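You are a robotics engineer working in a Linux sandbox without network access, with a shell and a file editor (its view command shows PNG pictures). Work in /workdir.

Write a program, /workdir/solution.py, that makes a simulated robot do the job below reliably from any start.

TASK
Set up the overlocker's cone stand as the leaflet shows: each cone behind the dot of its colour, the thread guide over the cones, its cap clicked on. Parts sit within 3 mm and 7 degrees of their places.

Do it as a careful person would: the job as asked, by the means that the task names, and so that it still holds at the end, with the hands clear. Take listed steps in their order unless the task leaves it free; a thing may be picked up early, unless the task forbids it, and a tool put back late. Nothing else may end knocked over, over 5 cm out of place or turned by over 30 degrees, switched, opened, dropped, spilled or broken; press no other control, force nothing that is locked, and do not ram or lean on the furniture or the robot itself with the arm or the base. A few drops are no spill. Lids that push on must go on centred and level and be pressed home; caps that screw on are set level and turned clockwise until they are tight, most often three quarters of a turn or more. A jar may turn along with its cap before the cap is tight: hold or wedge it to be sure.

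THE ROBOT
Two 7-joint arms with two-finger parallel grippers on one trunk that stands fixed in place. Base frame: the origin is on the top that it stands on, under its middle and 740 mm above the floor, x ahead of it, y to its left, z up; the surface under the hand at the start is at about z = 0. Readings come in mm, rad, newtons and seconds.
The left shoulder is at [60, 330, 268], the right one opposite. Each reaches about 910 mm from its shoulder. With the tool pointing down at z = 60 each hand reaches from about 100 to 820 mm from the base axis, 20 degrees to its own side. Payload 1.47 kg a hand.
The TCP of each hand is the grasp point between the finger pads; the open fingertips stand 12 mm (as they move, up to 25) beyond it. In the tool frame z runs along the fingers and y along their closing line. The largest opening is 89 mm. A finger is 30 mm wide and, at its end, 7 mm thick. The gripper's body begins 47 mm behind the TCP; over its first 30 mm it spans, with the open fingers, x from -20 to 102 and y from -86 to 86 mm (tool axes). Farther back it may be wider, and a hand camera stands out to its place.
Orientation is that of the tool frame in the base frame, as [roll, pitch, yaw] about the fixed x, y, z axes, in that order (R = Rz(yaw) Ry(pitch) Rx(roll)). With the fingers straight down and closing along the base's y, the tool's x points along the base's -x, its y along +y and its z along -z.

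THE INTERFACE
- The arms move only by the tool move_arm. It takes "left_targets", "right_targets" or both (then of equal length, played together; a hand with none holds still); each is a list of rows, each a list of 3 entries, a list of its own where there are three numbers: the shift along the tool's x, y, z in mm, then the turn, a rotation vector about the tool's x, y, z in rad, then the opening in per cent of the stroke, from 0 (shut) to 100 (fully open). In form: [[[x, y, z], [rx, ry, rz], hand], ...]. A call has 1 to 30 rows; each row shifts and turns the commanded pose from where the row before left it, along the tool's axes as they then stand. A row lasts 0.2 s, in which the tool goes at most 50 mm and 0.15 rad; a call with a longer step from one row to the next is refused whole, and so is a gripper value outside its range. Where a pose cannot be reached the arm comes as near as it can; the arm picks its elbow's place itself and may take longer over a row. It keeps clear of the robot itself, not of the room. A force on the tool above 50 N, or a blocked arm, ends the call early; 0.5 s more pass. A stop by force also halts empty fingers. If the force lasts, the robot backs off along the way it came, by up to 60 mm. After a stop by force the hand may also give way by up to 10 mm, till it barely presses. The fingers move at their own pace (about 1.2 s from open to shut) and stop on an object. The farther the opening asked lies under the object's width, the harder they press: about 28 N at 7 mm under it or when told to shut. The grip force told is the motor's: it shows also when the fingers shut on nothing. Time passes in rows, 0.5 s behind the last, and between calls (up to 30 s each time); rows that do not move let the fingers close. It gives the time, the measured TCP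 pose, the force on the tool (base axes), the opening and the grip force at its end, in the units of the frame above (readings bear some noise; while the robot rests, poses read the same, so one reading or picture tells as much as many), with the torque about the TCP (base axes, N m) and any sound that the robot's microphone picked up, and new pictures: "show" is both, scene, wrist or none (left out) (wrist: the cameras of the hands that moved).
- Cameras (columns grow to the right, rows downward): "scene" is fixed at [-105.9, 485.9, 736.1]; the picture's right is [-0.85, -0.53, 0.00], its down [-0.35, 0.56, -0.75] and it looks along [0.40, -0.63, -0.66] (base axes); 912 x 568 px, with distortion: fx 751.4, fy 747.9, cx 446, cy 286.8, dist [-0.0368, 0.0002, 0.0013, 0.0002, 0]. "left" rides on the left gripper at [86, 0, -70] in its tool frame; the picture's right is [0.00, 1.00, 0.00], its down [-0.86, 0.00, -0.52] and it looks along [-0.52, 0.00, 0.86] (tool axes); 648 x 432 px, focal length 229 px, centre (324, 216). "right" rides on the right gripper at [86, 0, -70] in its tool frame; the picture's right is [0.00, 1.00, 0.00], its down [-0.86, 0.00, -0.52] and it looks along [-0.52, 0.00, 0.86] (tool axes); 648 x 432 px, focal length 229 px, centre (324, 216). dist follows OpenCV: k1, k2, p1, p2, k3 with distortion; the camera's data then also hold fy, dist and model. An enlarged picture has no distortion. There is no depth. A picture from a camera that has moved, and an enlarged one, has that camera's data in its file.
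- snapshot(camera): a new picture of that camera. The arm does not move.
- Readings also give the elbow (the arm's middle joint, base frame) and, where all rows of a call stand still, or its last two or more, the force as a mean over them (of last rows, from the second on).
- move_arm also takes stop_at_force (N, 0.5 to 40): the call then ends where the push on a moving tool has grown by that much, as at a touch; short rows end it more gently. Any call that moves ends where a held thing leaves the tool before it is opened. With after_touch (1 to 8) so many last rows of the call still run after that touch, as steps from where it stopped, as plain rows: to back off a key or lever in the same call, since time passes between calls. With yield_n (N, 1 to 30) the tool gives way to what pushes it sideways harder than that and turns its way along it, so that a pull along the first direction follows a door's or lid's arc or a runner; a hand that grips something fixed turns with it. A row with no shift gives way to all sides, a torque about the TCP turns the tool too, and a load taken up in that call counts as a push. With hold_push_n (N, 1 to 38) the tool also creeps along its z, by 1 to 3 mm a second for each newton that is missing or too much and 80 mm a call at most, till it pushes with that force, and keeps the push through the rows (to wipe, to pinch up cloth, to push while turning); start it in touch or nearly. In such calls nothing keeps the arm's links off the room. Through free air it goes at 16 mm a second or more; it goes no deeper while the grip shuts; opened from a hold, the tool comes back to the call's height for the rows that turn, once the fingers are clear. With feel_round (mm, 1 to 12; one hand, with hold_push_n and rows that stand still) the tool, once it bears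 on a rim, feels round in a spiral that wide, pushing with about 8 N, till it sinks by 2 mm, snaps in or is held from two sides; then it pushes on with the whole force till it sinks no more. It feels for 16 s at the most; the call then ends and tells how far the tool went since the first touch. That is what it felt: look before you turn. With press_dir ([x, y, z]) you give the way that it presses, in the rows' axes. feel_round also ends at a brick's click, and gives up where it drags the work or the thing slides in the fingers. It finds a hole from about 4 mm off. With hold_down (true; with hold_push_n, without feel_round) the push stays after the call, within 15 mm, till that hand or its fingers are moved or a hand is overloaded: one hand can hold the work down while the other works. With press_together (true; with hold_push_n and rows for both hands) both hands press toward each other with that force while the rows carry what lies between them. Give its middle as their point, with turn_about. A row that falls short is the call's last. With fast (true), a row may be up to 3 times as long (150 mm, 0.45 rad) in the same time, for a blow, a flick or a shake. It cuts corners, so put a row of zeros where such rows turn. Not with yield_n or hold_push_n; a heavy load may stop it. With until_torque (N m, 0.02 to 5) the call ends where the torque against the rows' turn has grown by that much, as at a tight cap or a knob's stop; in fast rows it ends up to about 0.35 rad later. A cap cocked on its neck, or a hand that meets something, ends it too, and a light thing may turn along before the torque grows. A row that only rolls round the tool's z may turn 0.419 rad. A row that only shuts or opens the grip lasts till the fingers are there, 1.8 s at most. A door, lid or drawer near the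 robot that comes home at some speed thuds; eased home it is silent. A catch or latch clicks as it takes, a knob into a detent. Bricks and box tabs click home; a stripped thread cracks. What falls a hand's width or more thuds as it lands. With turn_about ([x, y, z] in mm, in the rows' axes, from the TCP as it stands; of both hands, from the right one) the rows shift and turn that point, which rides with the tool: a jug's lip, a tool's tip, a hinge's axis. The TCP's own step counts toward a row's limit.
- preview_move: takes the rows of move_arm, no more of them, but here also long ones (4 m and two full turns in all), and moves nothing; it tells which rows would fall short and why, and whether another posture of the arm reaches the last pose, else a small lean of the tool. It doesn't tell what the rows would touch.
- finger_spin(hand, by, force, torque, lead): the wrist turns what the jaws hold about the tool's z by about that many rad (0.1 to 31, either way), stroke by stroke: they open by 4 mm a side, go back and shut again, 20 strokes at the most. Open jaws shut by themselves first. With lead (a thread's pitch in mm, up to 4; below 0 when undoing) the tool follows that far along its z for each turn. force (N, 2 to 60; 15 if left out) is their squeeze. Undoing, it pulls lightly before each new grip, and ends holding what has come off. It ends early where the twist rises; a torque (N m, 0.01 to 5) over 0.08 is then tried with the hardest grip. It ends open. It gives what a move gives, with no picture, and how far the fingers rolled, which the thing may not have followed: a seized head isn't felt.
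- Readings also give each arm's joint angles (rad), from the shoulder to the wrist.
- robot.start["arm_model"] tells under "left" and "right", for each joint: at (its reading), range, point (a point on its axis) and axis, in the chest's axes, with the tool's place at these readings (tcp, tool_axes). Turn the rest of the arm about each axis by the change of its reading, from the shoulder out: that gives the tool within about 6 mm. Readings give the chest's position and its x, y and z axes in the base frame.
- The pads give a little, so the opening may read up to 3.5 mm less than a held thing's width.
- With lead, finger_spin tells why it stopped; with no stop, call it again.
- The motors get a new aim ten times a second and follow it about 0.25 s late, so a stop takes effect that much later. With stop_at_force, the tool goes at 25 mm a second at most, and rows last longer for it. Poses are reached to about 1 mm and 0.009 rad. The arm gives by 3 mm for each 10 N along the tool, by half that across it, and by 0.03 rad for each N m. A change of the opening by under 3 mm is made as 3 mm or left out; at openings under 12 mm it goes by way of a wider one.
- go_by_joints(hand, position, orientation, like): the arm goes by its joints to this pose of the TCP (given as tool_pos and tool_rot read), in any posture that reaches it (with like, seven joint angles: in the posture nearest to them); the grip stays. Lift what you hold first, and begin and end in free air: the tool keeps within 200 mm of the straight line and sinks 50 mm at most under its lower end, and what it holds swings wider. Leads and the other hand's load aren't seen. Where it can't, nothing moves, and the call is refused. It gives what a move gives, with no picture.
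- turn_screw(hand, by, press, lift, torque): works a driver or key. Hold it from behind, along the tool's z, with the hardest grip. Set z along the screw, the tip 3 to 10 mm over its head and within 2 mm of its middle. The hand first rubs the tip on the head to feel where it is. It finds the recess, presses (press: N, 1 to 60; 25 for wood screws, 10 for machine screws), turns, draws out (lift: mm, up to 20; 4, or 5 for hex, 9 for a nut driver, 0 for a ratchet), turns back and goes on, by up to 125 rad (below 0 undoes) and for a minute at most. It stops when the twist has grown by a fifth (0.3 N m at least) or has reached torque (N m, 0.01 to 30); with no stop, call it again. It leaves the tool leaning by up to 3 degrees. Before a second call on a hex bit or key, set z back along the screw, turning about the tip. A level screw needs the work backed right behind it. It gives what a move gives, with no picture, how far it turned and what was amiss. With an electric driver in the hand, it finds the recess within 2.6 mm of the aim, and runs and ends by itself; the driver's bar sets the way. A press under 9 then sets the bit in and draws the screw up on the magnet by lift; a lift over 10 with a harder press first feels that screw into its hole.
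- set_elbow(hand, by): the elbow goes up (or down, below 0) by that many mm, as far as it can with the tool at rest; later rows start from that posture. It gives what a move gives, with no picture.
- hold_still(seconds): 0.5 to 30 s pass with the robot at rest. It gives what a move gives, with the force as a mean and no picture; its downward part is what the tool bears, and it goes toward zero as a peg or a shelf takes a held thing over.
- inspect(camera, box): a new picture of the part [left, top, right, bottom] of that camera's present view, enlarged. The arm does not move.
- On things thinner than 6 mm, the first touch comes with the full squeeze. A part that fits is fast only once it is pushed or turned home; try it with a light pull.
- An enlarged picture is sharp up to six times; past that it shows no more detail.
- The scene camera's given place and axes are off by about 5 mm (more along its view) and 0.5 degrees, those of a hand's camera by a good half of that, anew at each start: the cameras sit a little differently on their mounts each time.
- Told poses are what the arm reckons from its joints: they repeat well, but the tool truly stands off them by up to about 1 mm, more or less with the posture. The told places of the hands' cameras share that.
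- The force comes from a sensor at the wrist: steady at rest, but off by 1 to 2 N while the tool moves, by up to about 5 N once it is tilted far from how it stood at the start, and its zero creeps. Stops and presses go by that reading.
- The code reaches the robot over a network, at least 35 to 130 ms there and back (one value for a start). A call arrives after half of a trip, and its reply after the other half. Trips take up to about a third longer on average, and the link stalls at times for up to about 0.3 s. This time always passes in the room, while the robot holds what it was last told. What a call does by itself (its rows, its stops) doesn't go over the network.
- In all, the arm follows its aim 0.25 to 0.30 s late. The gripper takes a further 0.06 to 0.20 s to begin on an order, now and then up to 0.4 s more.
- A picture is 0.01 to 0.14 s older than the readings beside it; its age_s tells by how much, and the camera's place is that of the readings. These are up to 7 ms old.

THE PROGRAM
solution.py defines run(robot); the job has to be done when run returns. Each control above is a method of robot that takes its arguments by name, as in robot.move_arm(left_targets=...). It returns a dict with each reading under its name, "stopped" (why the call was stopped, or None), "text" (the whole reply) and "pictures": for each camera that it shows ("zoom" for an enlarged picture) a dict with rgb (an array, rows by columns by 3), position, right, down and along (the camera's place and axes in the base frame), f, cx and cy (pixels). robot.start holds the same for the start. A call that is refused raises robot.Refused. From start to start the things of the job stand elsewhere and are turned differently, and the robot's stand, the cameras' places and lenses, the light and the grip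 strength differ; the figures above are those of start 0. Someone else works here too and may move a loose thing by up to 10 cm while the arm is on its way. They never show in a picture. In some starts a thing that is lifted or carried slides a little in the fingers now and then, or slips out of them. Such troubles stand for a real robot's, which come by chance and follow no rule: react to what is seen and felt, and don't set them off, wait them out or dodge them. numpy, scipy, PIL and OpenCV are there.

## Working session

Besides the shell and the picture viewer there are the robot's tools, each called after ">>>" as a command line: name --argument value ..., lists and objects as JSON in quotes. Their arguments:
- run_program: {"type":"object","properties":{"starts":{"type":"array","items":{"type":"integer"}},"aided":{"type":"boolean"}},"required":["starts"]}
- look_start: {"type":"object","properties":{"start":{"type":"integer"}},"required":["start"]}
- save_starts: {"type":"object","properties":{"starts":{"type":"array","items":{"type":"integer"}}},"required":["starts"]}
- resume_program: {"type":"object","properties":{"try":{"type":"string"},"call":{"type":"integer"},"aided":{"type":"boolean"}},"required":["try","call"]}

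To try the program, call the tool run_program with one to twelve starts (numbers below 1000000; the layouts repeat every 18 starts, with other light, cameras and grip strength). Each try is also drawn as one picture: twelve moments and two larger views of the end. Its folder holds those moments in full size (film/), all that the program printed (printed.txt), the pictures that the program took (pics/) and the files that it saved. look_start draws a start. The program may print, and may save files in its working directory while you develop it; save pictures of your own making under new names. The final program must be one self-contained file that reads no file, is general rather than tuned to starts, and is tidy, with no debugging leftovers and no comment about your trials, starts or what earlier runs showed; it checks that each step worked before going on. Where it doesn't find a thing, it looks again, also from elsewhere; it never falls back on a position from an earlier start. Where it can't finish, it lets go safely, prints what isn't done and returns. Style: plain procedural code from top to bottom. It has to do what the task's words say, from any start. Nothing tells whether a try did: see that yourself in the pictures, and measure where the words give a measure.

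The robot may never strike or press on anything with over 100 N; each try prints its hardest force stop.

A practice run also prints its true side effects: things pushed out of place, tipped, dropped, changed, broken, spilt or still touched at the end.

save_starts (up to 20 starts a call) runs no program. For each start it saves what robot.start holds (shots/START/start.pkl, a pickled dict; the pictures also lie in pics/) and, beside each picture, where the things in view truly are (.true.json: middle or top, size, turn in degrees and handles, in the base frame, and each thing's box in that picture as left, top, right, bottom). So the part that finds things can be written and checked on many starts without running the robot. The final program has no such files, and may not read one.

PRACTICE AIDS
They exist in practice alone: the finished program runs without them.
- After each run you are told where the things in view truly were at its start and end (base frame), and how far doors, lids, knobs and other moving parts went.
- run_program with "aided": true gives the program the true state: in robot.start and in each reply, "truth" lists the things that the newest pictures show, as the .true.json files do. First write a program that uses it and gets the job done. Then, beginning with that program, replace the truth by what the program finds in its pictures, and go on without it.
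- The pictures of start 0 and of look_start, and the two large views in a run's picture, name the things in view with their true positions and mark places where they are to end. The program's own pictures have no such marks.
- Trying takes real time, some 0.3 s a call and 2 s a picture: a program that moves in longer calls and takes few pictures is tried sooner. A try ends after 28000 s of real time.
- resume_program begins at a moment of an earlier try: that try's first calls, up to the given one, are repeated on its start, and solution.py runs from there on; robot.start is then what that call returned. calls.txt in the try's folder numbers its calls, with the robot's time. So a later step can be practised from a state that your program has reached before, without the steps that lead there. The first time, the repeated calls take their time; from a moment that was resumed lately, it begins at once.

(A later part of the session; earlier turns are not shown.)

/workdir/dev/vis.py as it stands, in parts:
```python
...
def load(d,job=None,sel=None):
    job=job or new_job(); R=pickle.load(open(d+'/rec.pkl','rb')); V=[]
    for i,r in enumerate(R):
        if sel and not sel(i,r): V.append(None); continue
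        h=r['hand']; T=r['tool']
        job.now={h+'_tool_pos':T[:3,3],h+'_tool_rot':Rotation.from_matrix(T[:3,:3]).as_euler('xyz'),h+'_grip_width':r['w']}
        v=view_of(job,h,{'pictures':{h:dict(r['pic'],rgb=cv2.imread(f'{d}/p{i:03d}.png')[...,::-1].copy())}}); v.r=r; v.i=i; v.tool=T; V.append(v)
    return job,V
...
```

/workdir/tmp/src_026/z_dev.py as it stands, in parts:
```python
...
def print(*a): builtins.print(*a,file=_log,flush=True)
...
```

```bash
cd /workdir && python3 - <<'EOF'
import re,glob,collections,numpy as np
for what in ('sits','measure_loose'):
  S=collections.defaultdict(list)
  for f in sorted(glob.glob('runs/027_*/log.txt')):
    for l in open(f):
        m=re.search(what+r' \[\d+s\] ([a-z ]+).*? s(\d\.\d\d)',l)
        if m: S[m[1]].append(float(m[2]))
  for k,v in S.items(): print(what,k,len(v),sorted(v)[:6],np.median(v))
S=collections.defaultdict(list)
for f in sorted(glob.glob('runs/027_*/log.txt')):
    for l in open(f):
        m=re.match(r' take ([a-z ]+)',l)
        if m: kind=m[1]
        m=re.search(r'measure_grip.* s(\d\.\d\d)',l)
        if m: S[kind].append(float(m[1]))
for k,v in S.items(): print('grip',k,len(v),sorted(v)[:6],np.median(v))
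for f in sorted(glob.glob('runs/027_*/log.txt')):
    s=open(f).read(); print(f[5:16],[(b.split('\n')[0].split(' real')[0],b.count('[9, 4]'),b.count('[10, 2]'),b.count('measure_seat')) for b in s.split('== ')[1:] if '[9, 4]' in b or '[10, 2]' in b])
EOF
grep 'sits.*guide' runs/027_*/log.txt | cut -c1-170; awk '/== guide/,0' runs/027_start74/log.txt | grep -v ' J \[' | cut -c1-170 | head -50
```

```text
sits pin 32 [0.62, 0.63, 0.63, 0.65, 0.65, 0.65] 0.7
sits felt 31 [0.4, 0.46, 0.62, 0.63, 0.66, 0.66] 0.7
sits holder 28 [0.62, 0.66, 0.66, 0.66, 0.67, 0.67] 0.685
sits cone 28 [0.7, 0.75, 0.76, 0.76, 0.78, 0.78] 0.8
sits thick mast 7 [0.73, 0.74, 0.74, 0.74, 0.76, 0.77] 0.74
sits thin mast 7 [0.64, 0.66, 0.71, 0.72, 0.74, 0.74] 0.72
sits guide 7 [0.62, 0.69, 0.72, 0.73, 0.73, 0.75] 0.73
sits cap 5 [0.64, 0.71, 0.78, 0.8, 0.8] 0.78
measure_loose pin 34 [0.64, 0.65, 0.65, 0.67, 0.68, 0.69] 0.72
measure_loose felt 38 [0.53, 0.53, 0.56, 0.57, 0.59, 0.6] 0.65
measure_loose holder 28 [0.47, 0.62, 0.65, 0.66, 0.66, 0.67] 0.695
measure_loose cone 29 [0.61, 0.63, 0.65, 0.66, 0.67, 0.69] 0.71
measure_loose thick mast 7 [0.73, 0.75, 0.77, 0.77, 0.78, 0.78] 0.77
measure_loose thin mast 9 [0.7, 0.71, 0.71, 0.72, 0.72, 0.73] 0.72
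measure_loose guide 7 [0.72, 0.74, 0.77, 0.78, 0.8, 0.8] 0.78
measure_loose cap 37 [0.48, 0.49, 0.51, 0.52, 0.52, 0.52] 0.57
grip pin 32 [0.28, 0.55, 0.55, 0.59, 0.59, 0.59] 0.665
grip felt 35 [0.58, 0.63, 0.65, 0.65, 0.65, 0.67] 0.71
grip holder 28 [0.47, 0.69, 0.69, 0.69, 0.71, 0.71] 0.74
grip cone 72 [0.4, 0.43, 0.63, 0.63, 0.64, 0.65] 0.725
grip thick mast 9 [0.45, 0.51, 0.62, 0.63, 0.66, 0.68] 0.66
grip thin mast 30 [0.42, 0.43, 0.5, 0.55, 0.56, 0.57] 0.625
grip guide 7 [0.66, 0.69, 0.69, 0.73, 0.73, 0.73] 0.73
grip cap 12 [0.59, 0.59, 0.6, 0.61, 0.61, 0.62] 0.63
027_start74 [('thin mast 0', 2, 22, 7), ('cap 0', 0, 1, 1)]
027_start75 [('holder 1', 0, 3, 1)]
027_start76 [('cone 0', 0, 1, 3), ('thick mast 0', 2, 4, 3), ('thin mast 0', 0, 27, 7)]
027_start77 []
027_start78 [('thin mast 0', 1, 16, 5), ('cap 0', 0, 1, 1)]
027_start79 [('thin mast 0', 1, 18, 5), ('cap 0', 6, 0, 6)]
027_start80 [('thick mast 0', 1, 0, 1), ('guide 0', 0, 1, 1)]
027_start83 [('thin mast 0', 1, 0, 2), ('guide 0', 0, 1, 1)]
runs/027_start74/log.txt:  v127 sits [0s] guide(251,-49,243) L0.11 s0.72 d [-7.1  0.2 -0.2] r [  0.4 -11.   -0.1] True
runs/027_start75/log.txt:  v112 sits [0s] guide(251,-200,243) L0.10 s0.73 d [-6.9 -0.5 -0.1] r [  0.4 -10.8   0.1] True
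runs/027_start76/log.txt:  v127 sits [0s] guide(250,-199,244) L0.10 s0.75 d [-5.2 -0.3  0.1] r [-0.2 -9.1  0.8] True
runs/027_start78/log.txt:  v118 sits [0s] guide(251,-1,243) L0.09 s0.69 d [-5.8 -1.   0. ] r [-0.  -8.8  0.7] True
runs/027_start79/log.txt:  v119 sits [0s] guide(253,-199,245) L0.08 s0.62 d [-1.5  0.2  0.5] r [-0.3 -8.   0.2] True
runs/027_start80/log.txt:  v113 sits [0s] guide(251,-199,244) L0.10 s0.73 d [-6.5  0.1 -0.1] r [ -0.1 -10.7  -0.1] True
runs/027_start83/log.txt:  v119 sits [0s] guide(250,101,243) L0.10 s0.76 d [-6.8 -0.1 -0.1] r [-0.1 -9.6  0.5] True
== guide 0 real 1818 cpu 93
 take guide(387,-48,26) s0.49 right cost 15 flip False put toollean 0.01 pitch 0.00
  v123 look_again [0s] 
   #734 1031s r m [437.1 -48.2 109.9] F [-0.9  0.4  0.4] w 44.0 0.0    
  v124 measure_loose [0s] guide(388,-49,26) s0.72 d [ 1.6 -0.6  0.1] r [0.5 0.3 0.8] True
   #736 1032s r m [439.1 -49.   71.6] F [-0.7  0.7 -0.2] w 44.0 0.1    
   #737 1033s r m [438.9 -49.2  71.5] F [-0.9  0.7  0.2] w 28.1 0.0    
   #738 1035s r m [439.2 -49.3  47.4] F [-0.8  0.7  0.3] w 28.1 0.0 [6]   
   #739 1036s r m [439.3 -49.3  47.7] F [-0.8  0.7  0.6] w 22.0 27.8    
   #741 1040s r m [439.2 -49.6  76.3] F [-0.9  0.5 -0.5] w 22.0 28.4 [12]   
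   #743 1042s r m [438.5 -49.4 350.6] F [-0.6  0.7 -0.4] w 22.0 27.7    
   #745 1044s r m [307.9 -14.2 340.3] F [-1.   0.3 -0.4] w 22.0 28.2    
  v125 measure_grip [0s] d [ 2.   0.  -1.1] r [-0.1 -0.6  0.1] s0.69
  v126 measure_seat [0s] d [ 0.3  0.6 -0. ] r [0.5 0.4 0.5] s['0.68']
   #748 1046s r m [309.9 -48.9 321.4] F [-0.9  0.6 -0.2] w 22.0 28.3    
   #749 1046s r m [310.8 -49.1 304.2] F [-0.8  0.5 -0.2] w 22.0 27.4    
   #750 1049s r m [310.9 -49.2 292.5] F [-1.   0.5 -0.4] w 22.0 28.2 [5]   
   #751 1050s r m [311.  -49.3 278.3] F [-0.7  0.6 -0.2] w 22.0 27.9 [5]   
   #752 1052s r m [310.4 -49.1 271.1] F [-0.8  0.5  0.7] w 22.0 27.9 [5]  stopped in row 6 (right hand): touch; the  
   #753 1054s r m [310.4 -49.  271.1] F [-0.7  0.5  0.2] w 44.0 0.0    
   #754 1055s r m [310.  -49.5 333.2] F [-0.8  0.4 -0.2] w 44.0 0.1    
  v127 sits [0s] guide(251,-49,243) L0.11 s0.72 d [-7.1  0.2 -0.2] r [  0.4 -11.   -0.1] True
   #757 1056s r m [310.1 -48.8 347.9] F [-0.7  0.5  0. ] w 44.0 0.0    
== cap 0 real 1854 cpu 94
 take cap(425,-440,19) s0.48 right cost 3 flip False put toollean 0.00 pitch -0.00
  v128 look_again [0s] 
   #761 1061s r m [ 424.6 -439.1  100.4] F [-0.8  0.8  0.1] w 40.8 0.0    
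  v129 measure_loose [1s] cap(424,-440,19) s0.62 d [-1.3  0.4  0. ] r [ 0.4  0.  -0. ] True
   #763 1062s r m [ 423.4 -439.6   63. ] F [-0.7  0.3  0.2] w 40.8 0.0    
   #764 1064s r m [ 423.3 -439.6   35.3] F [-0.7  0.6  0.1] w 40.8 0.1 [6]   
   #765 1066s r m [ 423.4 -439.7   35.3] F [-0.8  0.4  0.2] w 24.0 27.9    
   #767 1069s r m [ 423.6 -439.8   63.7] F [-0.7  0.5 -0.2] w 24.0 27.5 [12]   
   #769 1071s r m [ 422.8 -439.   352.5] F [-0.6  0.7 -0.6] w 24.0 28.4    
   #771 1074s r m [298.8 -49.2 333.7] F [-1.   0.5 -0.1] w 24.0 27.6    
  v130 measure_grip [0s] d [-0.2  0.2  1.2] r [-0.1  2.9 -0. ] s0.74
  v131 measure_seat [0s] d [-0.3 -0.1 -0. ] r [-0.5 -0.7 -0.1] s['0.66']
   #774 1076s r m [298.4 -49.6 304.5] F [-1.1  0.4  0.4] w 24.0 28.3    
   #775 1078s r m [299.9 -48.9 294.8] F [-1.1  0.3  3.8] w 24.0 27.8 [5]   
   #776 1080s r m [300.  -48.7 294.8] F [-1.   0.5  1.9] w 24.0 27.8 [5]  stopped in row 3 (right hand): touch; the  
   #777 1081s r m [300.5 -48.1 294.5] F [-1.1  0.4 10.2] w 24.0 28.0 [10, 2]   
   #778 1083s r m [300.1 -49.2 285.6] F [-1.1  0.4  2.2] w 24.0 27.9 [5]  stopped in row 6 (right hand): touch; the  
   #779 1085s r m [302.1 -47.7 284. ] F [-1.4  0.  15. ] w 24.0 27.7 [16]   {'heard': 'snap'}
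   #780 1087s r m [301.8 -48.1 284.2] F [-1.   0.6  0.4] w 42.0 0.0    
   #781 1088s r m [300.8 -49.1 334. ] F [-1.   0.4  0.1] w 42.0 0.1    
  v132 sits [0s] cap(299,-50,270) s0.80 d [-1.  -0.3  0.2] r [-0.  1. -0.] True
   #784 1090s r m [300.9 -49.4 356.6] F [-0.9  0.6  0.4] w 41.6 0.0    
   #785 1091s r m [301.  -49.1 356.9] F [-0.9  0.5  0.4] w 42.0 0.1    
The cone stand is set up.
```

View /workdir/runs/027_start78/film.png

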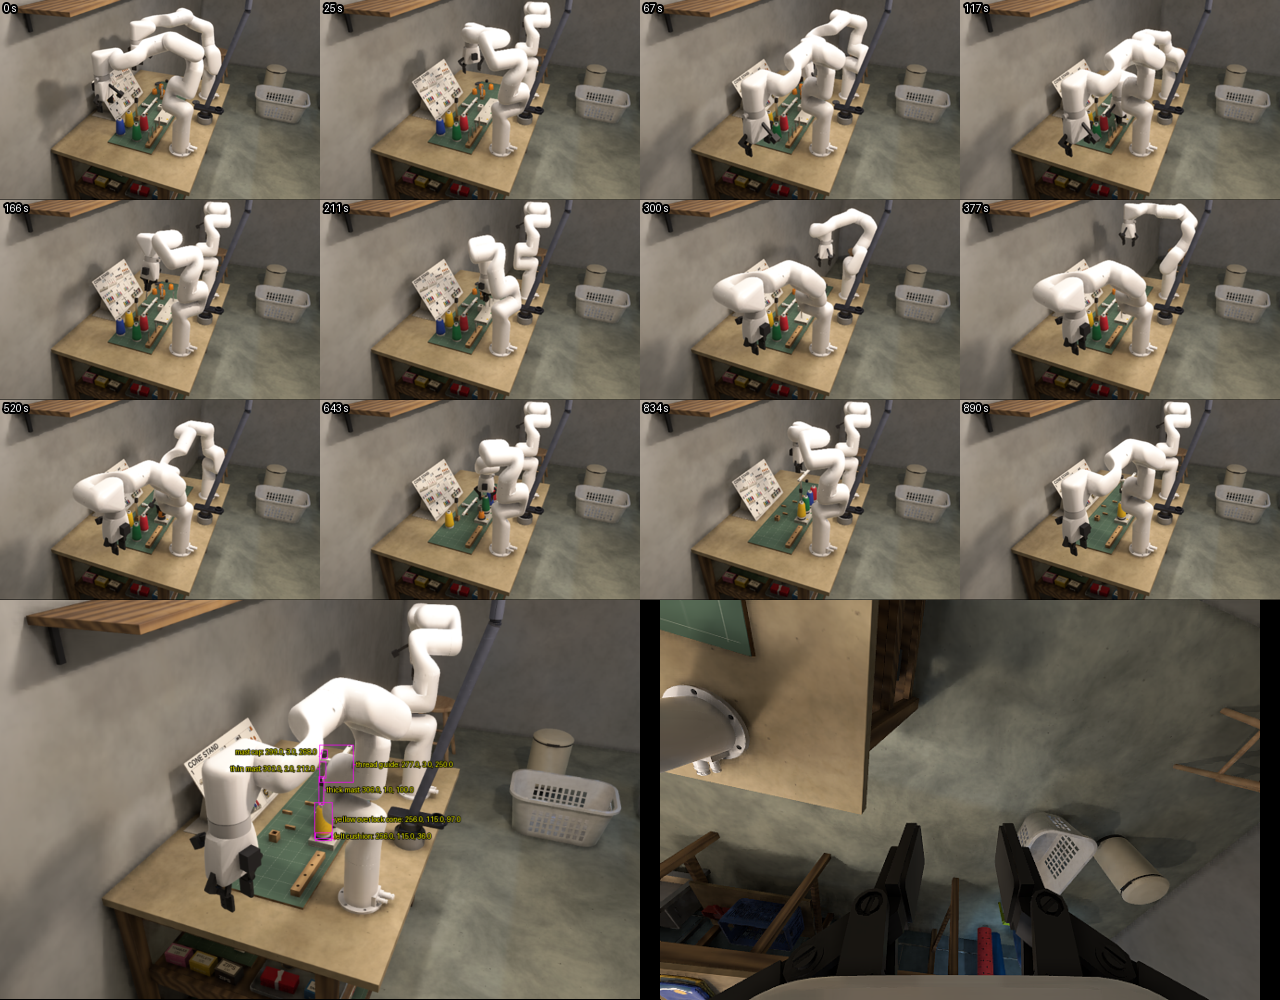

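```bash
cd /workdir && ls runs/027_start78/film start0/pics; python3 -c "
import json; d=json.load(open('shots/0/pics/000_scene.true.json')); print([k for k in d]); print(d['things'][0]); print({k:v for k,v in d.items() if k!='things'})"
```

```text
runs/027_start78/film:
00_0s.png
01_25s.png
02_67s.png
03_117s.png
04_166s.png
05_211s.png
06_300s.png
07_377s.png
08_520s.png
09_643s.png
10_834s.png
11_890s.png

start0/pics:
000_left.json
000_left.png
000_right.json
000_right.png
000_scene.json
000_scene.png
['time_s', 'things']
{'name': 'spool pin', 'centre': [182.0, 173.0, 59.0], 'size': [8.0, 8.0, 100.0], 'yaw': -90.0, 'tilt': 0, 'foot_top_z': [9.0, 109.0], 'box': [357, 482, 369, 532]}
{'time_s': 0.0}
```

```bash
cd /workdir && cat build.sh && wc -l src/*.py && cat src/a_parts.py src/b_motion.py
```

```text
#!/bin/bash
cd /workdir/src
MAIN="a_parts.py b_motion.py c1_fit.py c2_find.py c3_look.py d_plan.py e_job.py"
case $1 in
 dev) cat $MAIN z_rec.py z_dev.py > ../solution.py; [ -n "$2" ] && echo "$2" >> ../solution.py;;
 final) cat $MAIN > ../solution.py;;
esac
python3 -m py_compile ../solution.py && wc -l ../solution.py
  201 src/a_parts.py
  227 src/b_motion.py
  187 src/c1_fit.py
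  246 src/c2_find.py
  264 src/c3_look.py
  177 src/d_plan.py
  297 src/e_job.py
   47 src/z_dev.py
   46 src/z_rec.py
 1692 total
"""Sets up the overlocker's cone stand in the order of its leaflet.

Every part goes through the same round: find it with a hand camera, measure it from close by,
take it, measure it in the fingers, measure its seat, ease it in by feel, and look at the result.
Lengths are in mm and angles in rad. A pose is a 4 x 4 matrix in the base frame; a part's own
frame has its origin in the middle of its foot and z along its axis.
"""
from itertools import permutations
from types import SimpleNamespace

import cv2
import numpy as np
from scipy.optimize import least_squares
from scipy.spatial import ConvexHull, KDTree
from scipy.spatial.transform import Rotation


class Mishap(Exception):
    """A move or a check went wrong; the step is taken up again from a fresh look."""


# ---------------------------------------------------------------- poses

def shift(x=0.0, y=0.0, z=0.0):
    pose = np.eye(4)
    pose[:3, 3] = x, y, z
    return pose


def turn(x=0.0, y=0.0, z=0.0):
    pose = np.eye(4)
    pose[:3, :3] = cv2.Rodrigues(np.array([x, y, z], float))[0]
    return pose


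def inverse(pose):
    return np.linalg.inv(pose)


def moved(pose, points):
    return np.asarray(points, float) @ pose[:3, :3].T + pose[:3, 3]


def unit(vector):
    return vector / (np.linalg.norm(vector, axis=-1, keepdims=True) + 1e-9)


def wrapped(angle):
    return (angle + np.pi) % (2 * np.pi) - np.pi


def apart(one, other):
    """The level distance between two poses."""
    return np.linalg.norm(one[:2, 3] - other[:2, 3])


def lean(pose):
    return np.arccos(np.clip(pose[2, 2], -1, 1))


def heading(pose):
    return np.arctan2(-pose[0, 1], pose[1, 1])


# ---------------------------------------------------------------- the parts

def disc(radius, z, x=0.0, y=0.0):
    angles = np.linspace(0, 2 * np.pi, 40, endpoint=False)
    return np.c_[x + radius * np.cos(angles), y + radius * np.sin(angles), np.full(40, z)]


def oblong(length, width, z, x=0.0, y=0.0):
    corners = np.array([[1, 1], [-1, 1], [-1, -1], [1, -1]]) * [length / 2, width / 2] + [x, y]
    return np.c_[corners, np.full(4, z)]


def turned(*profile):
    """A convex round body from (radius, height) pairs."""
    return [disc(radius, z) for radius, z in profile]


def block(length, width, bottom, top, x=0.0, y=0.0):
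    return [oblong(length, width, bottom, x, y), oblong(length, width, top, x, y)]


PLATE = 22.0                                # thickness of the stand's base plate
SLOTS = (-114.0, -38.0, 38.0, 114.0)        # the pins' places along the plate
DOT = -40.0                                 # from a pin to its coloured dot
SOCKET = 50.0                               # from the row of pins to the mast
RACK = (-78.0, -26.0, 26.0, 78.0)           # the pins' places along their rack
REST = 12.0                                 # the height of the rests that the guide comes on
COLOURS = ('red', 'blue', 'green', 'yellow')

# Each shape is a list of convex bodies from the bottom up, each with the edges on its end faces.
SHAPES = {
    'mat': [(block(278, 858, 0, 9), [oblong(278, 858, 9)])],
    'plate': [(block(86, 304, 0, PLATE, -7),
               [oblong(86, 304, PLATE, -7)] + [disc(radius, PLATE, x, y) for radius, x in ((4.3, 0), (7, DOT))
                                               for y in SLOTS]),
              (block(32, 36, 0, 40, 52), [oblong(32, 36, 40, 52), oblong(14.6, 14.6, 40, SOCKET)])],
    'rack': [(block(30, 200, 0, 21), [oblong(30, 200, 21)] + [disc(4.4, 21, 0, y) for y in RACK])],
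    'low block': [(block(28, 28, 0, 24), [oblong(28, 28, 24)])],
    'tall block': [(block(28, 28, 0, 30), [oblong(28, 28, 30)])],
    'rests': [(block(36, 10, 0, REST, x, y), []) for x, y in ((0, 0), (-50, 84), (-50, -84))],
    'pin': [(turned((2.8, 0), (3.95, 1.8), (3.95, 98.2), (2.8, 100)), [disc(2.8, 0), disc(2.8, 100)])],
    'felt': [(turned((26, 0), (26.9, 1), (26.9, 9), (26, 10)), [disc(26, 10), disc(5.9, 10)])],
    'holder': [(turned((21, 0), (16.9, 33.6), (13, 38)), [disc(21, 0), disc(6.5, 0), disc(13, 38), disc(4.45, 38)])],
    'cone': [(turned((26.4, 0), (28.9, 15.5), (20.8, 97.4), (17.4, 102)), []),
             (turned((12.9, 102), (11.75, 112)), [disc(11.75, 112), disc(8.6, 112)])],
    'thick mast': [(block(13.8, 13.8, 0, 136), []),
                   (block(17.5, 17.5, 136, 165), [oblong(17.5, 17.5, 165), oblong(10.6, 10.6, 165)])],
    'thin mast': [(block(9.8, 9.8, 0, 86), []),
                  (block(17.7, 17.7, 86, 89), [oblong(17.7, 17.7, 89)]),
                  (block(9.8, 9.8, 89, 101.5), [oblong(9.8, 9.8, 101.5)]),
                  (turned((4, 101.5), (4, 111.4), (2.9, 114)), [disc(2.9, 114)])],
    'guide': [(block(14, 248, 0, 10, -50), [oblong(14, 248, 10, -50)]),
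              (block(32, 14, 0, 10, -27), []),
              (block(22, 22, 0, 14), [oblong(22, 22, 14), oblong(10.4, 10.4, 14)])],
    'cap': [(turned((11.8, 0), (11.8, 17.5), (9.9, 20)), [disc(11.8, 0), disc(4.2, 0), disc(11.8, 17.5), disc(9.9, 20)])],
}

# How a part is handled. height: its length; sides: in how many ways it fits (0 if it is round);
# tips: where on it the fingertips go; width: what it measures there; waist and girth: the same when it
# is found lying; widest: the most that a good grip reads; wide or narrow, and squeeze: the openings
# before and in the grip; depth: how far it slides from the mouth of its seat to the bottom; short: how
# far above the bottom it is let go; gap: from how high the seat shows past it.
HANDLING = {
    'pin': SimpleNamespace(height=100, sides=0, tips=56, width=8, waist=30, girth=8, widest=11,
                           wide=30, narrow=15, squeeze=0, depth=18, short=0, gap=30),
    'felt': SimpleNamespace(height=10, sides=0, tips=2.5, width=50, waist=2.5, girth=50, widest=56,
                            wide=68, narrow=60, squeeze=49, depth=82, short=14, gap=55),
    'holder': SimpleNamespace(height=38, sides=0, tips=14, width=38, waist=8, girth=38, widest=45,
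                              wide=56, narrow=48, squeeze=0, depth=72, short=0, gap=50),
    'cone': SimpleNamespace(height=112, sides=0, tips=76, width=46, waist=52, girth=49, widest=56,
                            wide=66, narrow=57, squeeze=0, depth=72, short=0, gap=85),
    'thick mast': SimpleNamespace(height=165, sides=4, tips=137, width=18, waist=78, girth=14, widest=20.5,
                                  wide=40, narrow=24, squeeze=0, depth=31.7, short=0, gap=60),
    'thin mast': SimpleNamespace(height=114, sides=4, tips=92, width=10, waist=33, girth=14, widest=12.5,
                                 wide=32, narrow=18, squeeze=0, depth=27, short=0, gap=45),
    'guide': SimpleNamespace(height=14, sides=1, tips=2, width=22, waist=2, girth=22, widest=25,
                             wide=44, narrow=28, squeeze=0, depth=25, short=0, gap=45),
    'cap': SimpleNamespace(height=20, sides=0, tips=5, width=24, waist=2, girth=23, widest=27,
                           wide=42, narrow=30, squeeze=0, depth=11, short=0, gap=35),
}
STANDS_ALONE = ('felt', 'holder', 'cone', 'cap')
COMES_IN = {'pin': 'rack', 'thick mast': 'tall block', 'thin mast': 'low block', 'guide': 'rests'}
RESTS_ON = {'pin': 'plate', 'felt': 'pin', 'holder': 'pin', 'cone': 'plate',
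            'thick mast': 'plate', 'thin mast': 'thick mast', 'guide': 'thin mast', 'cap': 'thin mast'}
FOOT = {'pin': 4, 'felt': 18, 'holder': 28, 'cone': 32,         # how high over the foot of what it rests on
        'thick mast': 8.3, 'thin mast': 138, 'guide': 89, 'cap': 103}
SAG = np.array([-6, 0, 0, 0, -0.1, 0])      # how the guide's weight leans it within the play of the masts


def thing(kind, pose, colour=None):
    return SimpleNamespace(kind=kind, pose=pose, colour=colour, score=0.0)


def middle(item):
    """The middle of a thing's main body."""
    return moved(item.pose, np.vstack(SHAPES[item.kind][0][0]).mean(axis=0))


def forget(job, item):
    job.things = [other for other in job.things if other is not item]


def like_things(job):
    """The loose parts of the kind that is wanted now."""
    return [item for item in job.things if (item.kind, item.colour) == job.wanted]


def seat_of(job, kind, slot):
    """Where a part's foot belongs."""
    if RESTS_ON[kind] != 'plate':
        return job.fitted[RESTS_ON[kind], slot].pose @ shift(z=FOOT[kind])
    return job.plate.pose @ (shift(SOCKET, 0, FOOT[kind]) if kind == 'thick mast' else shift(0, SLOTS[slot], FOOT[kind]))


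def along_edges(ring, spacing):
    """Points along a closed line, at most about `spacing` from each other."""
    sides = np.roll(ring, -1, axis=0) - ring
    counts = np.ceil(np.linalg.norm(sides, axis=1) / spacing).astype(int)
    side = np.repeat(np.arange(len(ring)), counts)
    share = (np.arange(len(side)) - (np.cumsum(counts) - counts)[side]) / counts[side]
    return ring[side] + share[:, None] * sides[side]


def skin(kind):
    """Points all over a shape's sides, for keeping clear of it."""
    points = []
    for rings, _ in SHAPES[kind]:
        for low, high in zip(rings, rings[1:]):
            for ring in np.linspace(low, high, 2 + int((high[0, 2] - low[0, 2]) / 12)):
                points.append(along_edges(ring, 8) if len(ring) == 4 else ring[::2])
    return np.vstack(points)


SKINS = {kind: skin(kind) for kind in SHAPES}
CORNERS = {kind: np.vstack([ring for rings, _ in shape for ring in rings]) for kind, shape in SHAPES.items()}


# ---------------------------------------------------------------- moving the arms

SHOULDERS = {'left': np.array([60.0, 330.0, 268.0]), 'right': np.array([60.0, -330.0, 268.0])}
FEET = {'left': (60.0, 330.0), 'right': (60.0, -330.0), 'trunk': (0.0, 0.0)}
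OUTWARD = {'left': 1, 'right': -1}
OTHER = {'left': 'right', 'right': 'left'}
UPPER_ARM, FOREARM, WRIST_OFFSET, HAND_LENGTH = 297.7, 351.2, 76.0, 247.0
STROKE = 89.2
BULGES = np.array([[90, 0, -80], [0, 65, -40], [0, -65, -40], [-37, 0, -110]])      # camera, knuckles, back
DOWN = turn(y=np.pi)                        # fingers straight down, closing along the base's y


def fingertips(opening):
    """How far the fingertips stand beyond the TCP."""
    return np.sqrt(55 ** 2 - (opening / 2 - 8.2) ** 2) - 30


def bearing(hand, pose):
    return np.arctan2(pose[1, 3] - SHOULDERS[hand][1], pose[0, 3] - SHOULDERS[hand][0])


def radius(hand, pose):
    return np.linalg.norm(pose[:2, 3] - SHOULDERS[hand][:2])


def around(hand, angle, distance, z, twist):
    """A downward tool pose given about the arm's own axis; twist 0 has the camera on the inside."""
    return shift(*SHOULDERS[hand][:2], z) @ turn(z=angle) @ shift(distance) @ turn(z=twist) @ DOWN


def posture(hand, tool, flipped):
    """The arm with its elbow up at this tool pose, or None if it is too near a limit there.

    With the wrist flipped over, the hand gets close to the arm's own base but less far out.
    """
    if np.linalg.norm(moved(tool, BULGES)[:, :2] - FEET[hand], axis=1).min() < 97:
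        return None
    axis = tool[:3, 2]
    back = tool[:3, 3] - HAND_LENGTH * axis - SHOULDERS[hand]
    forearm = unit(back * [1, 1, 0])
    for _ in range(5):
        wrist = back + (1 if flipped else -1) * WRIST_OFFSET * unit(forearm - forearm @ axis * axis)
        span = np.linalg.norm(wrist)
        if not 172 < span < 632:
            return None
        q1 = np.arctan2(wrist[1], wrist[0])
        q2 = (np.arctan2(np.hypot(*wrist[:2]), wrist[2]) - 0.1773
              - np.arccos((UPPER_ARM ** 2 + span ** 2 - FOREARM ** 2) / (2 * UPPER_ARM * span)))
        q4 = np.arccos((span ** 2 - UPPER_ARM ** 2 - FOREARM ** 2) / (2 * UPPER_ARM * FOREARM)) + 0.4
        frame = (turn(z=q1) @ turn(y=q2 + q4))[:3, :3]
        forearm = frame[:, 2]
    rest = frame.T @ tool[:3, :3] * [-1, -1, 1]
    mirror = -OUTWARD[hand]
    q5 = mirror * np.arctan2(rest[1, 2], rest[0, 2])
    q6 = np.arccos(np.clip(rest[2, 2], -1, 1))
    q7 = mirror * np.arctan2(rest[2, 1], -rest[2, 0])
    if flipped:
        if not -1.2 < q5 < 0.25 or q6 > 1.6:
            return None
        q5, q6, q7 = min(q5 + np.pi, 2.85), -q6, wrapped(q7 + np.pi)
    if abs(q7) > (2.75 if flipped else 2.85) or abs(q5) > 2.85 or not 0.15 < abs(q6) < 2.6 or abs(q1) > 2.6:
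        return None
    return SimpleNamespace(angles=[mirror * q1, q2, 0, q4, q5, q6, q7], span=span,
                           wrist=wrist + SHOULDERS[hand], forearm=forearm)


def tool_pose(job, hand):
    pose = shift(*job.now[hand + '_tool_pos'])
    pose[:3, :3] = Rotation.from_euler('xyz', job.now[hand + '_tool_rot']).as_matrix()
    return pose


def command(job, hand, control, /, **arguments):
    """Runs one control that moves an arm, and returns why it stopped early ('' if it did not)."""
    job.now = control(**arguments)
    stopped = job.now['stopped'] or ''
    job.heard += ' ' + str(job.now.get('heard', ''))
    job.aim[hand] = tool_pose(job, hand)
    if 'left the tool' in stopped and job.held:
        raise Mishap('it slipped out of the fingers')
    if 'out of reach' in job.now['text']:
        raise Mishap(f'the {hand} arm fell short')
    return stopped


def rows_to(job, hand, goal, step):
    """Equal rows that lead straight from the commanded pose to the goal."""
    start = job.aim[hand]
    way = start[:3, :3].T @ (goal[:3, 3] - start[:3, 3])
    spin = Rotation.from_matrix(start[:3, :3].T @ goal[:3, :3]).as_rotvec()
    count = 1 + int(max(np.linalg.norm(way) / step, np.linalg.norm(spin) / 0.14))
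    return [[(turn(*spin * i / count)[:3, :3].T @ way / count).tolist(), (spin / count).tolist(),
             min(100.0, job.opening[hand] / STROKE * 100)] for i in range(count)]


def line(job, hand, goal, step=45, touch=None):
    """Moves straight to the goal. With `touch` (N) it ends at a contact, and then returns True."""
    start = job.aim[hand]
    rows = rows_to(job, hand, goal, step)
    guard = {'stop_at_force': touch} if touch else {}
    for first in range(0, len(rows), 30):
        stopped = command(job, hand, job.robot.move_arm, **{hand + '_targets': rows[first:first + 30]}, **guard)
        if stopped and not touch:
            raise Mishap('the hand met something on its way')
        if stopped:
            if "row's line" in stopped:
                way = unit(goal[:3, 3] - start[:3, 3])
                reached = start[:3, 3] + way * ((job.aim[hand][:3, 3] - start[:3, 3]) @ way)
                job.aim[hand] = shift(*reached - goal[:3, 3]) @ goal
            return True
    if np.linalg.norm(job.aim[hand][:3, 3] - goal[:3, 3]) < 2.5:
        job.aim[hand] = goal
    return False


def in_reach(job, hand, goal):
    rows = rows_to(job, hand, goal, 45)
    return 'every row is in reach' in job.robot.preview_move(**{hand + '_targets': rows})['text']


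def set_fingers(job, hand, opening):
    aim = job.aim[hand]
    job.opening[hand] = opening
    command(job, hand, job.robot.move_arm, **{hand + '_targets': rows_to(job, hand, aim, 1)})
    job.aim[hand] = aim


def press(job, hand, seat, force, seconds=1.2, **options):
    """Pushes down along a seat's axis."""
    rows = rows_to(job, hand, job.aim[hand], 1) * round(seconds / 0.2)
    way = -seat[:3, 2] @ job.aim[hand][:3, :3]
    if way[2] < 0.98:
        options['press_dir'] = way.tolist()
    command(job, hand, job.robot.move_arm, **{hand + '_targets': rows}, hold_push_n=force, **options)


def arc(hand, start, goal, flipped, count):
    """Poses on the way round the arm's own axis, with the wrist rolling through its free range."""
    ends = []
    for pose in (start, goal):
        twist = heading(pose) - bearing(hand, pose)
        place = [bearing(hand, pose), radius(hand, pose), pose[2, 3], wrapped(twist) if flipped else twist % (2 * np.pi)]
        slant = inverse(around(hand, *place)) @ pose
        ends.append(np.r_[place, Rotation.from_matrix(slant[:3, :3]).as_rotvec()])
    return [around(hand, *place[:4]) @ turn(*place[4:]) for place in np.linspace(*ends, count + 1)[1:]]


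def by_joints(job, hand, goal, flipped):
    """Goes to a pose by the joints, which also puts the elbow back up. Returns False if it cannot."""
    arm = posture(hand, goal, flipped)
    if arm is None:
        return False
    try:
        stopped = command(job, hand, job.robot.go_by_joints, hand=hand, position=goal[:3, 3].tolist(),
                          orientation=Rotation.from_matrix(goal[:3, :3]).as_euler('xyz').tolist(),
                          like=[float(angle) for angle in arm.angles])
    except job.robot.Refused:
        return False
    if stopped:
        raise Mishap('the arm met something on its way')
    job.aim[hand] = goal
    return True


def leaning(hand, pose):
    """The pose leant sideways, which takes a flipped wrist off its limit."""
    angle = bearing(hand, pose)
    place = shift(*pose[:3, 3])
    return place @ turn(*0.2 * OUTWARD[hand] * np.array([np.cos(angle), np.sin(angle), 0])) @ inverse(place) @ pose


def swing(job, hand, goal, flipped):
    """Goes to a pose through free air: by the joints, or else in short legs, some of them by rows."""
    legs = 1 + int(abs(bearing(hand, goal) - bearing(hand, job.aim[hand])) / 1.4)
    if all(by_joints(job, hand, pose, flipped) for pose in arc(hand, job.aim[hand], goal, flipped, legs)):
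        return
    way = arc(hand, job.aim[hand], goal, flipped, 3)
    if flipped and is_flipped(job, hand):
        way = [leaning(hand, pose) for pose in [job.aim[hand]] + way] + [goal]
    for pose in way:
        if not by_joints(job, hand, pose, flipped):
            if flipped == is_flipped(job, hand) and in_reach(job, hand, pose):
                line(job, hand, pose)
            elif pose is way[-1]:
                raise Mishap(f'the {hand} arm cannot go there')


def is_flipped(job, hand):
    return job.now[hand + '_joint angles'][5] < 0


def raised(job, tool, hang=25.0):
    """The tool lifted till what hangs under it passes over everything."""
    return shift(z=job.tallest + 55 + hang - tool[2, 3]) @ tool


def rise(job, hand, hang=25.0):
    """Lifts the hand straight up, or aslant where the arm cannot."""
    high = raised(job, job.aim[hand], hang)
    if high[2, 3] > job.aim[hand][2, 3] + 5:
        outward = unit(high[:2, 3] - FEET[hand])
        goals = (shift(*size * outward) @ high for size in (0, 25, -25, 80, -80))
        line(job, hand, next((goal for goal in goals if in_reach(job, hand, goal)), high))


def sideways(job, hand):
    """The nearer of the two twists that suit the wrist both ways round."""
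    twist = wrapped(heading(job.aim[hand]) - bearing(hand, job.aim[hand]))
    return np.pi / 2 if twist > 0 else -np.pi / 2


def park(job, hand):
    swing(job, hand, around(hand, 1.3 * OUTWARD[hand], 450, 330, sideways(job, hand)), is_flipped(job, hand))


def travel(job, hand, goal, flipped):
    """Brings a raised hand to another raised pose, after the other arm has made way."""
    for other in job.at_work - {hand}:
        park(job, other)
    job.at_work = {hand}
    if flipped != is_flipped(job, hand):
        open_air = around(hand, np.clip(bearing(hand, goal), -0.7, 0.7), 330, 370, sideways(job, hand))
        swing(job, hand, open_air, not flipped)
        swing(job, hand, open_air, flipped)
    swing(job, hand, goal, flipped)
```

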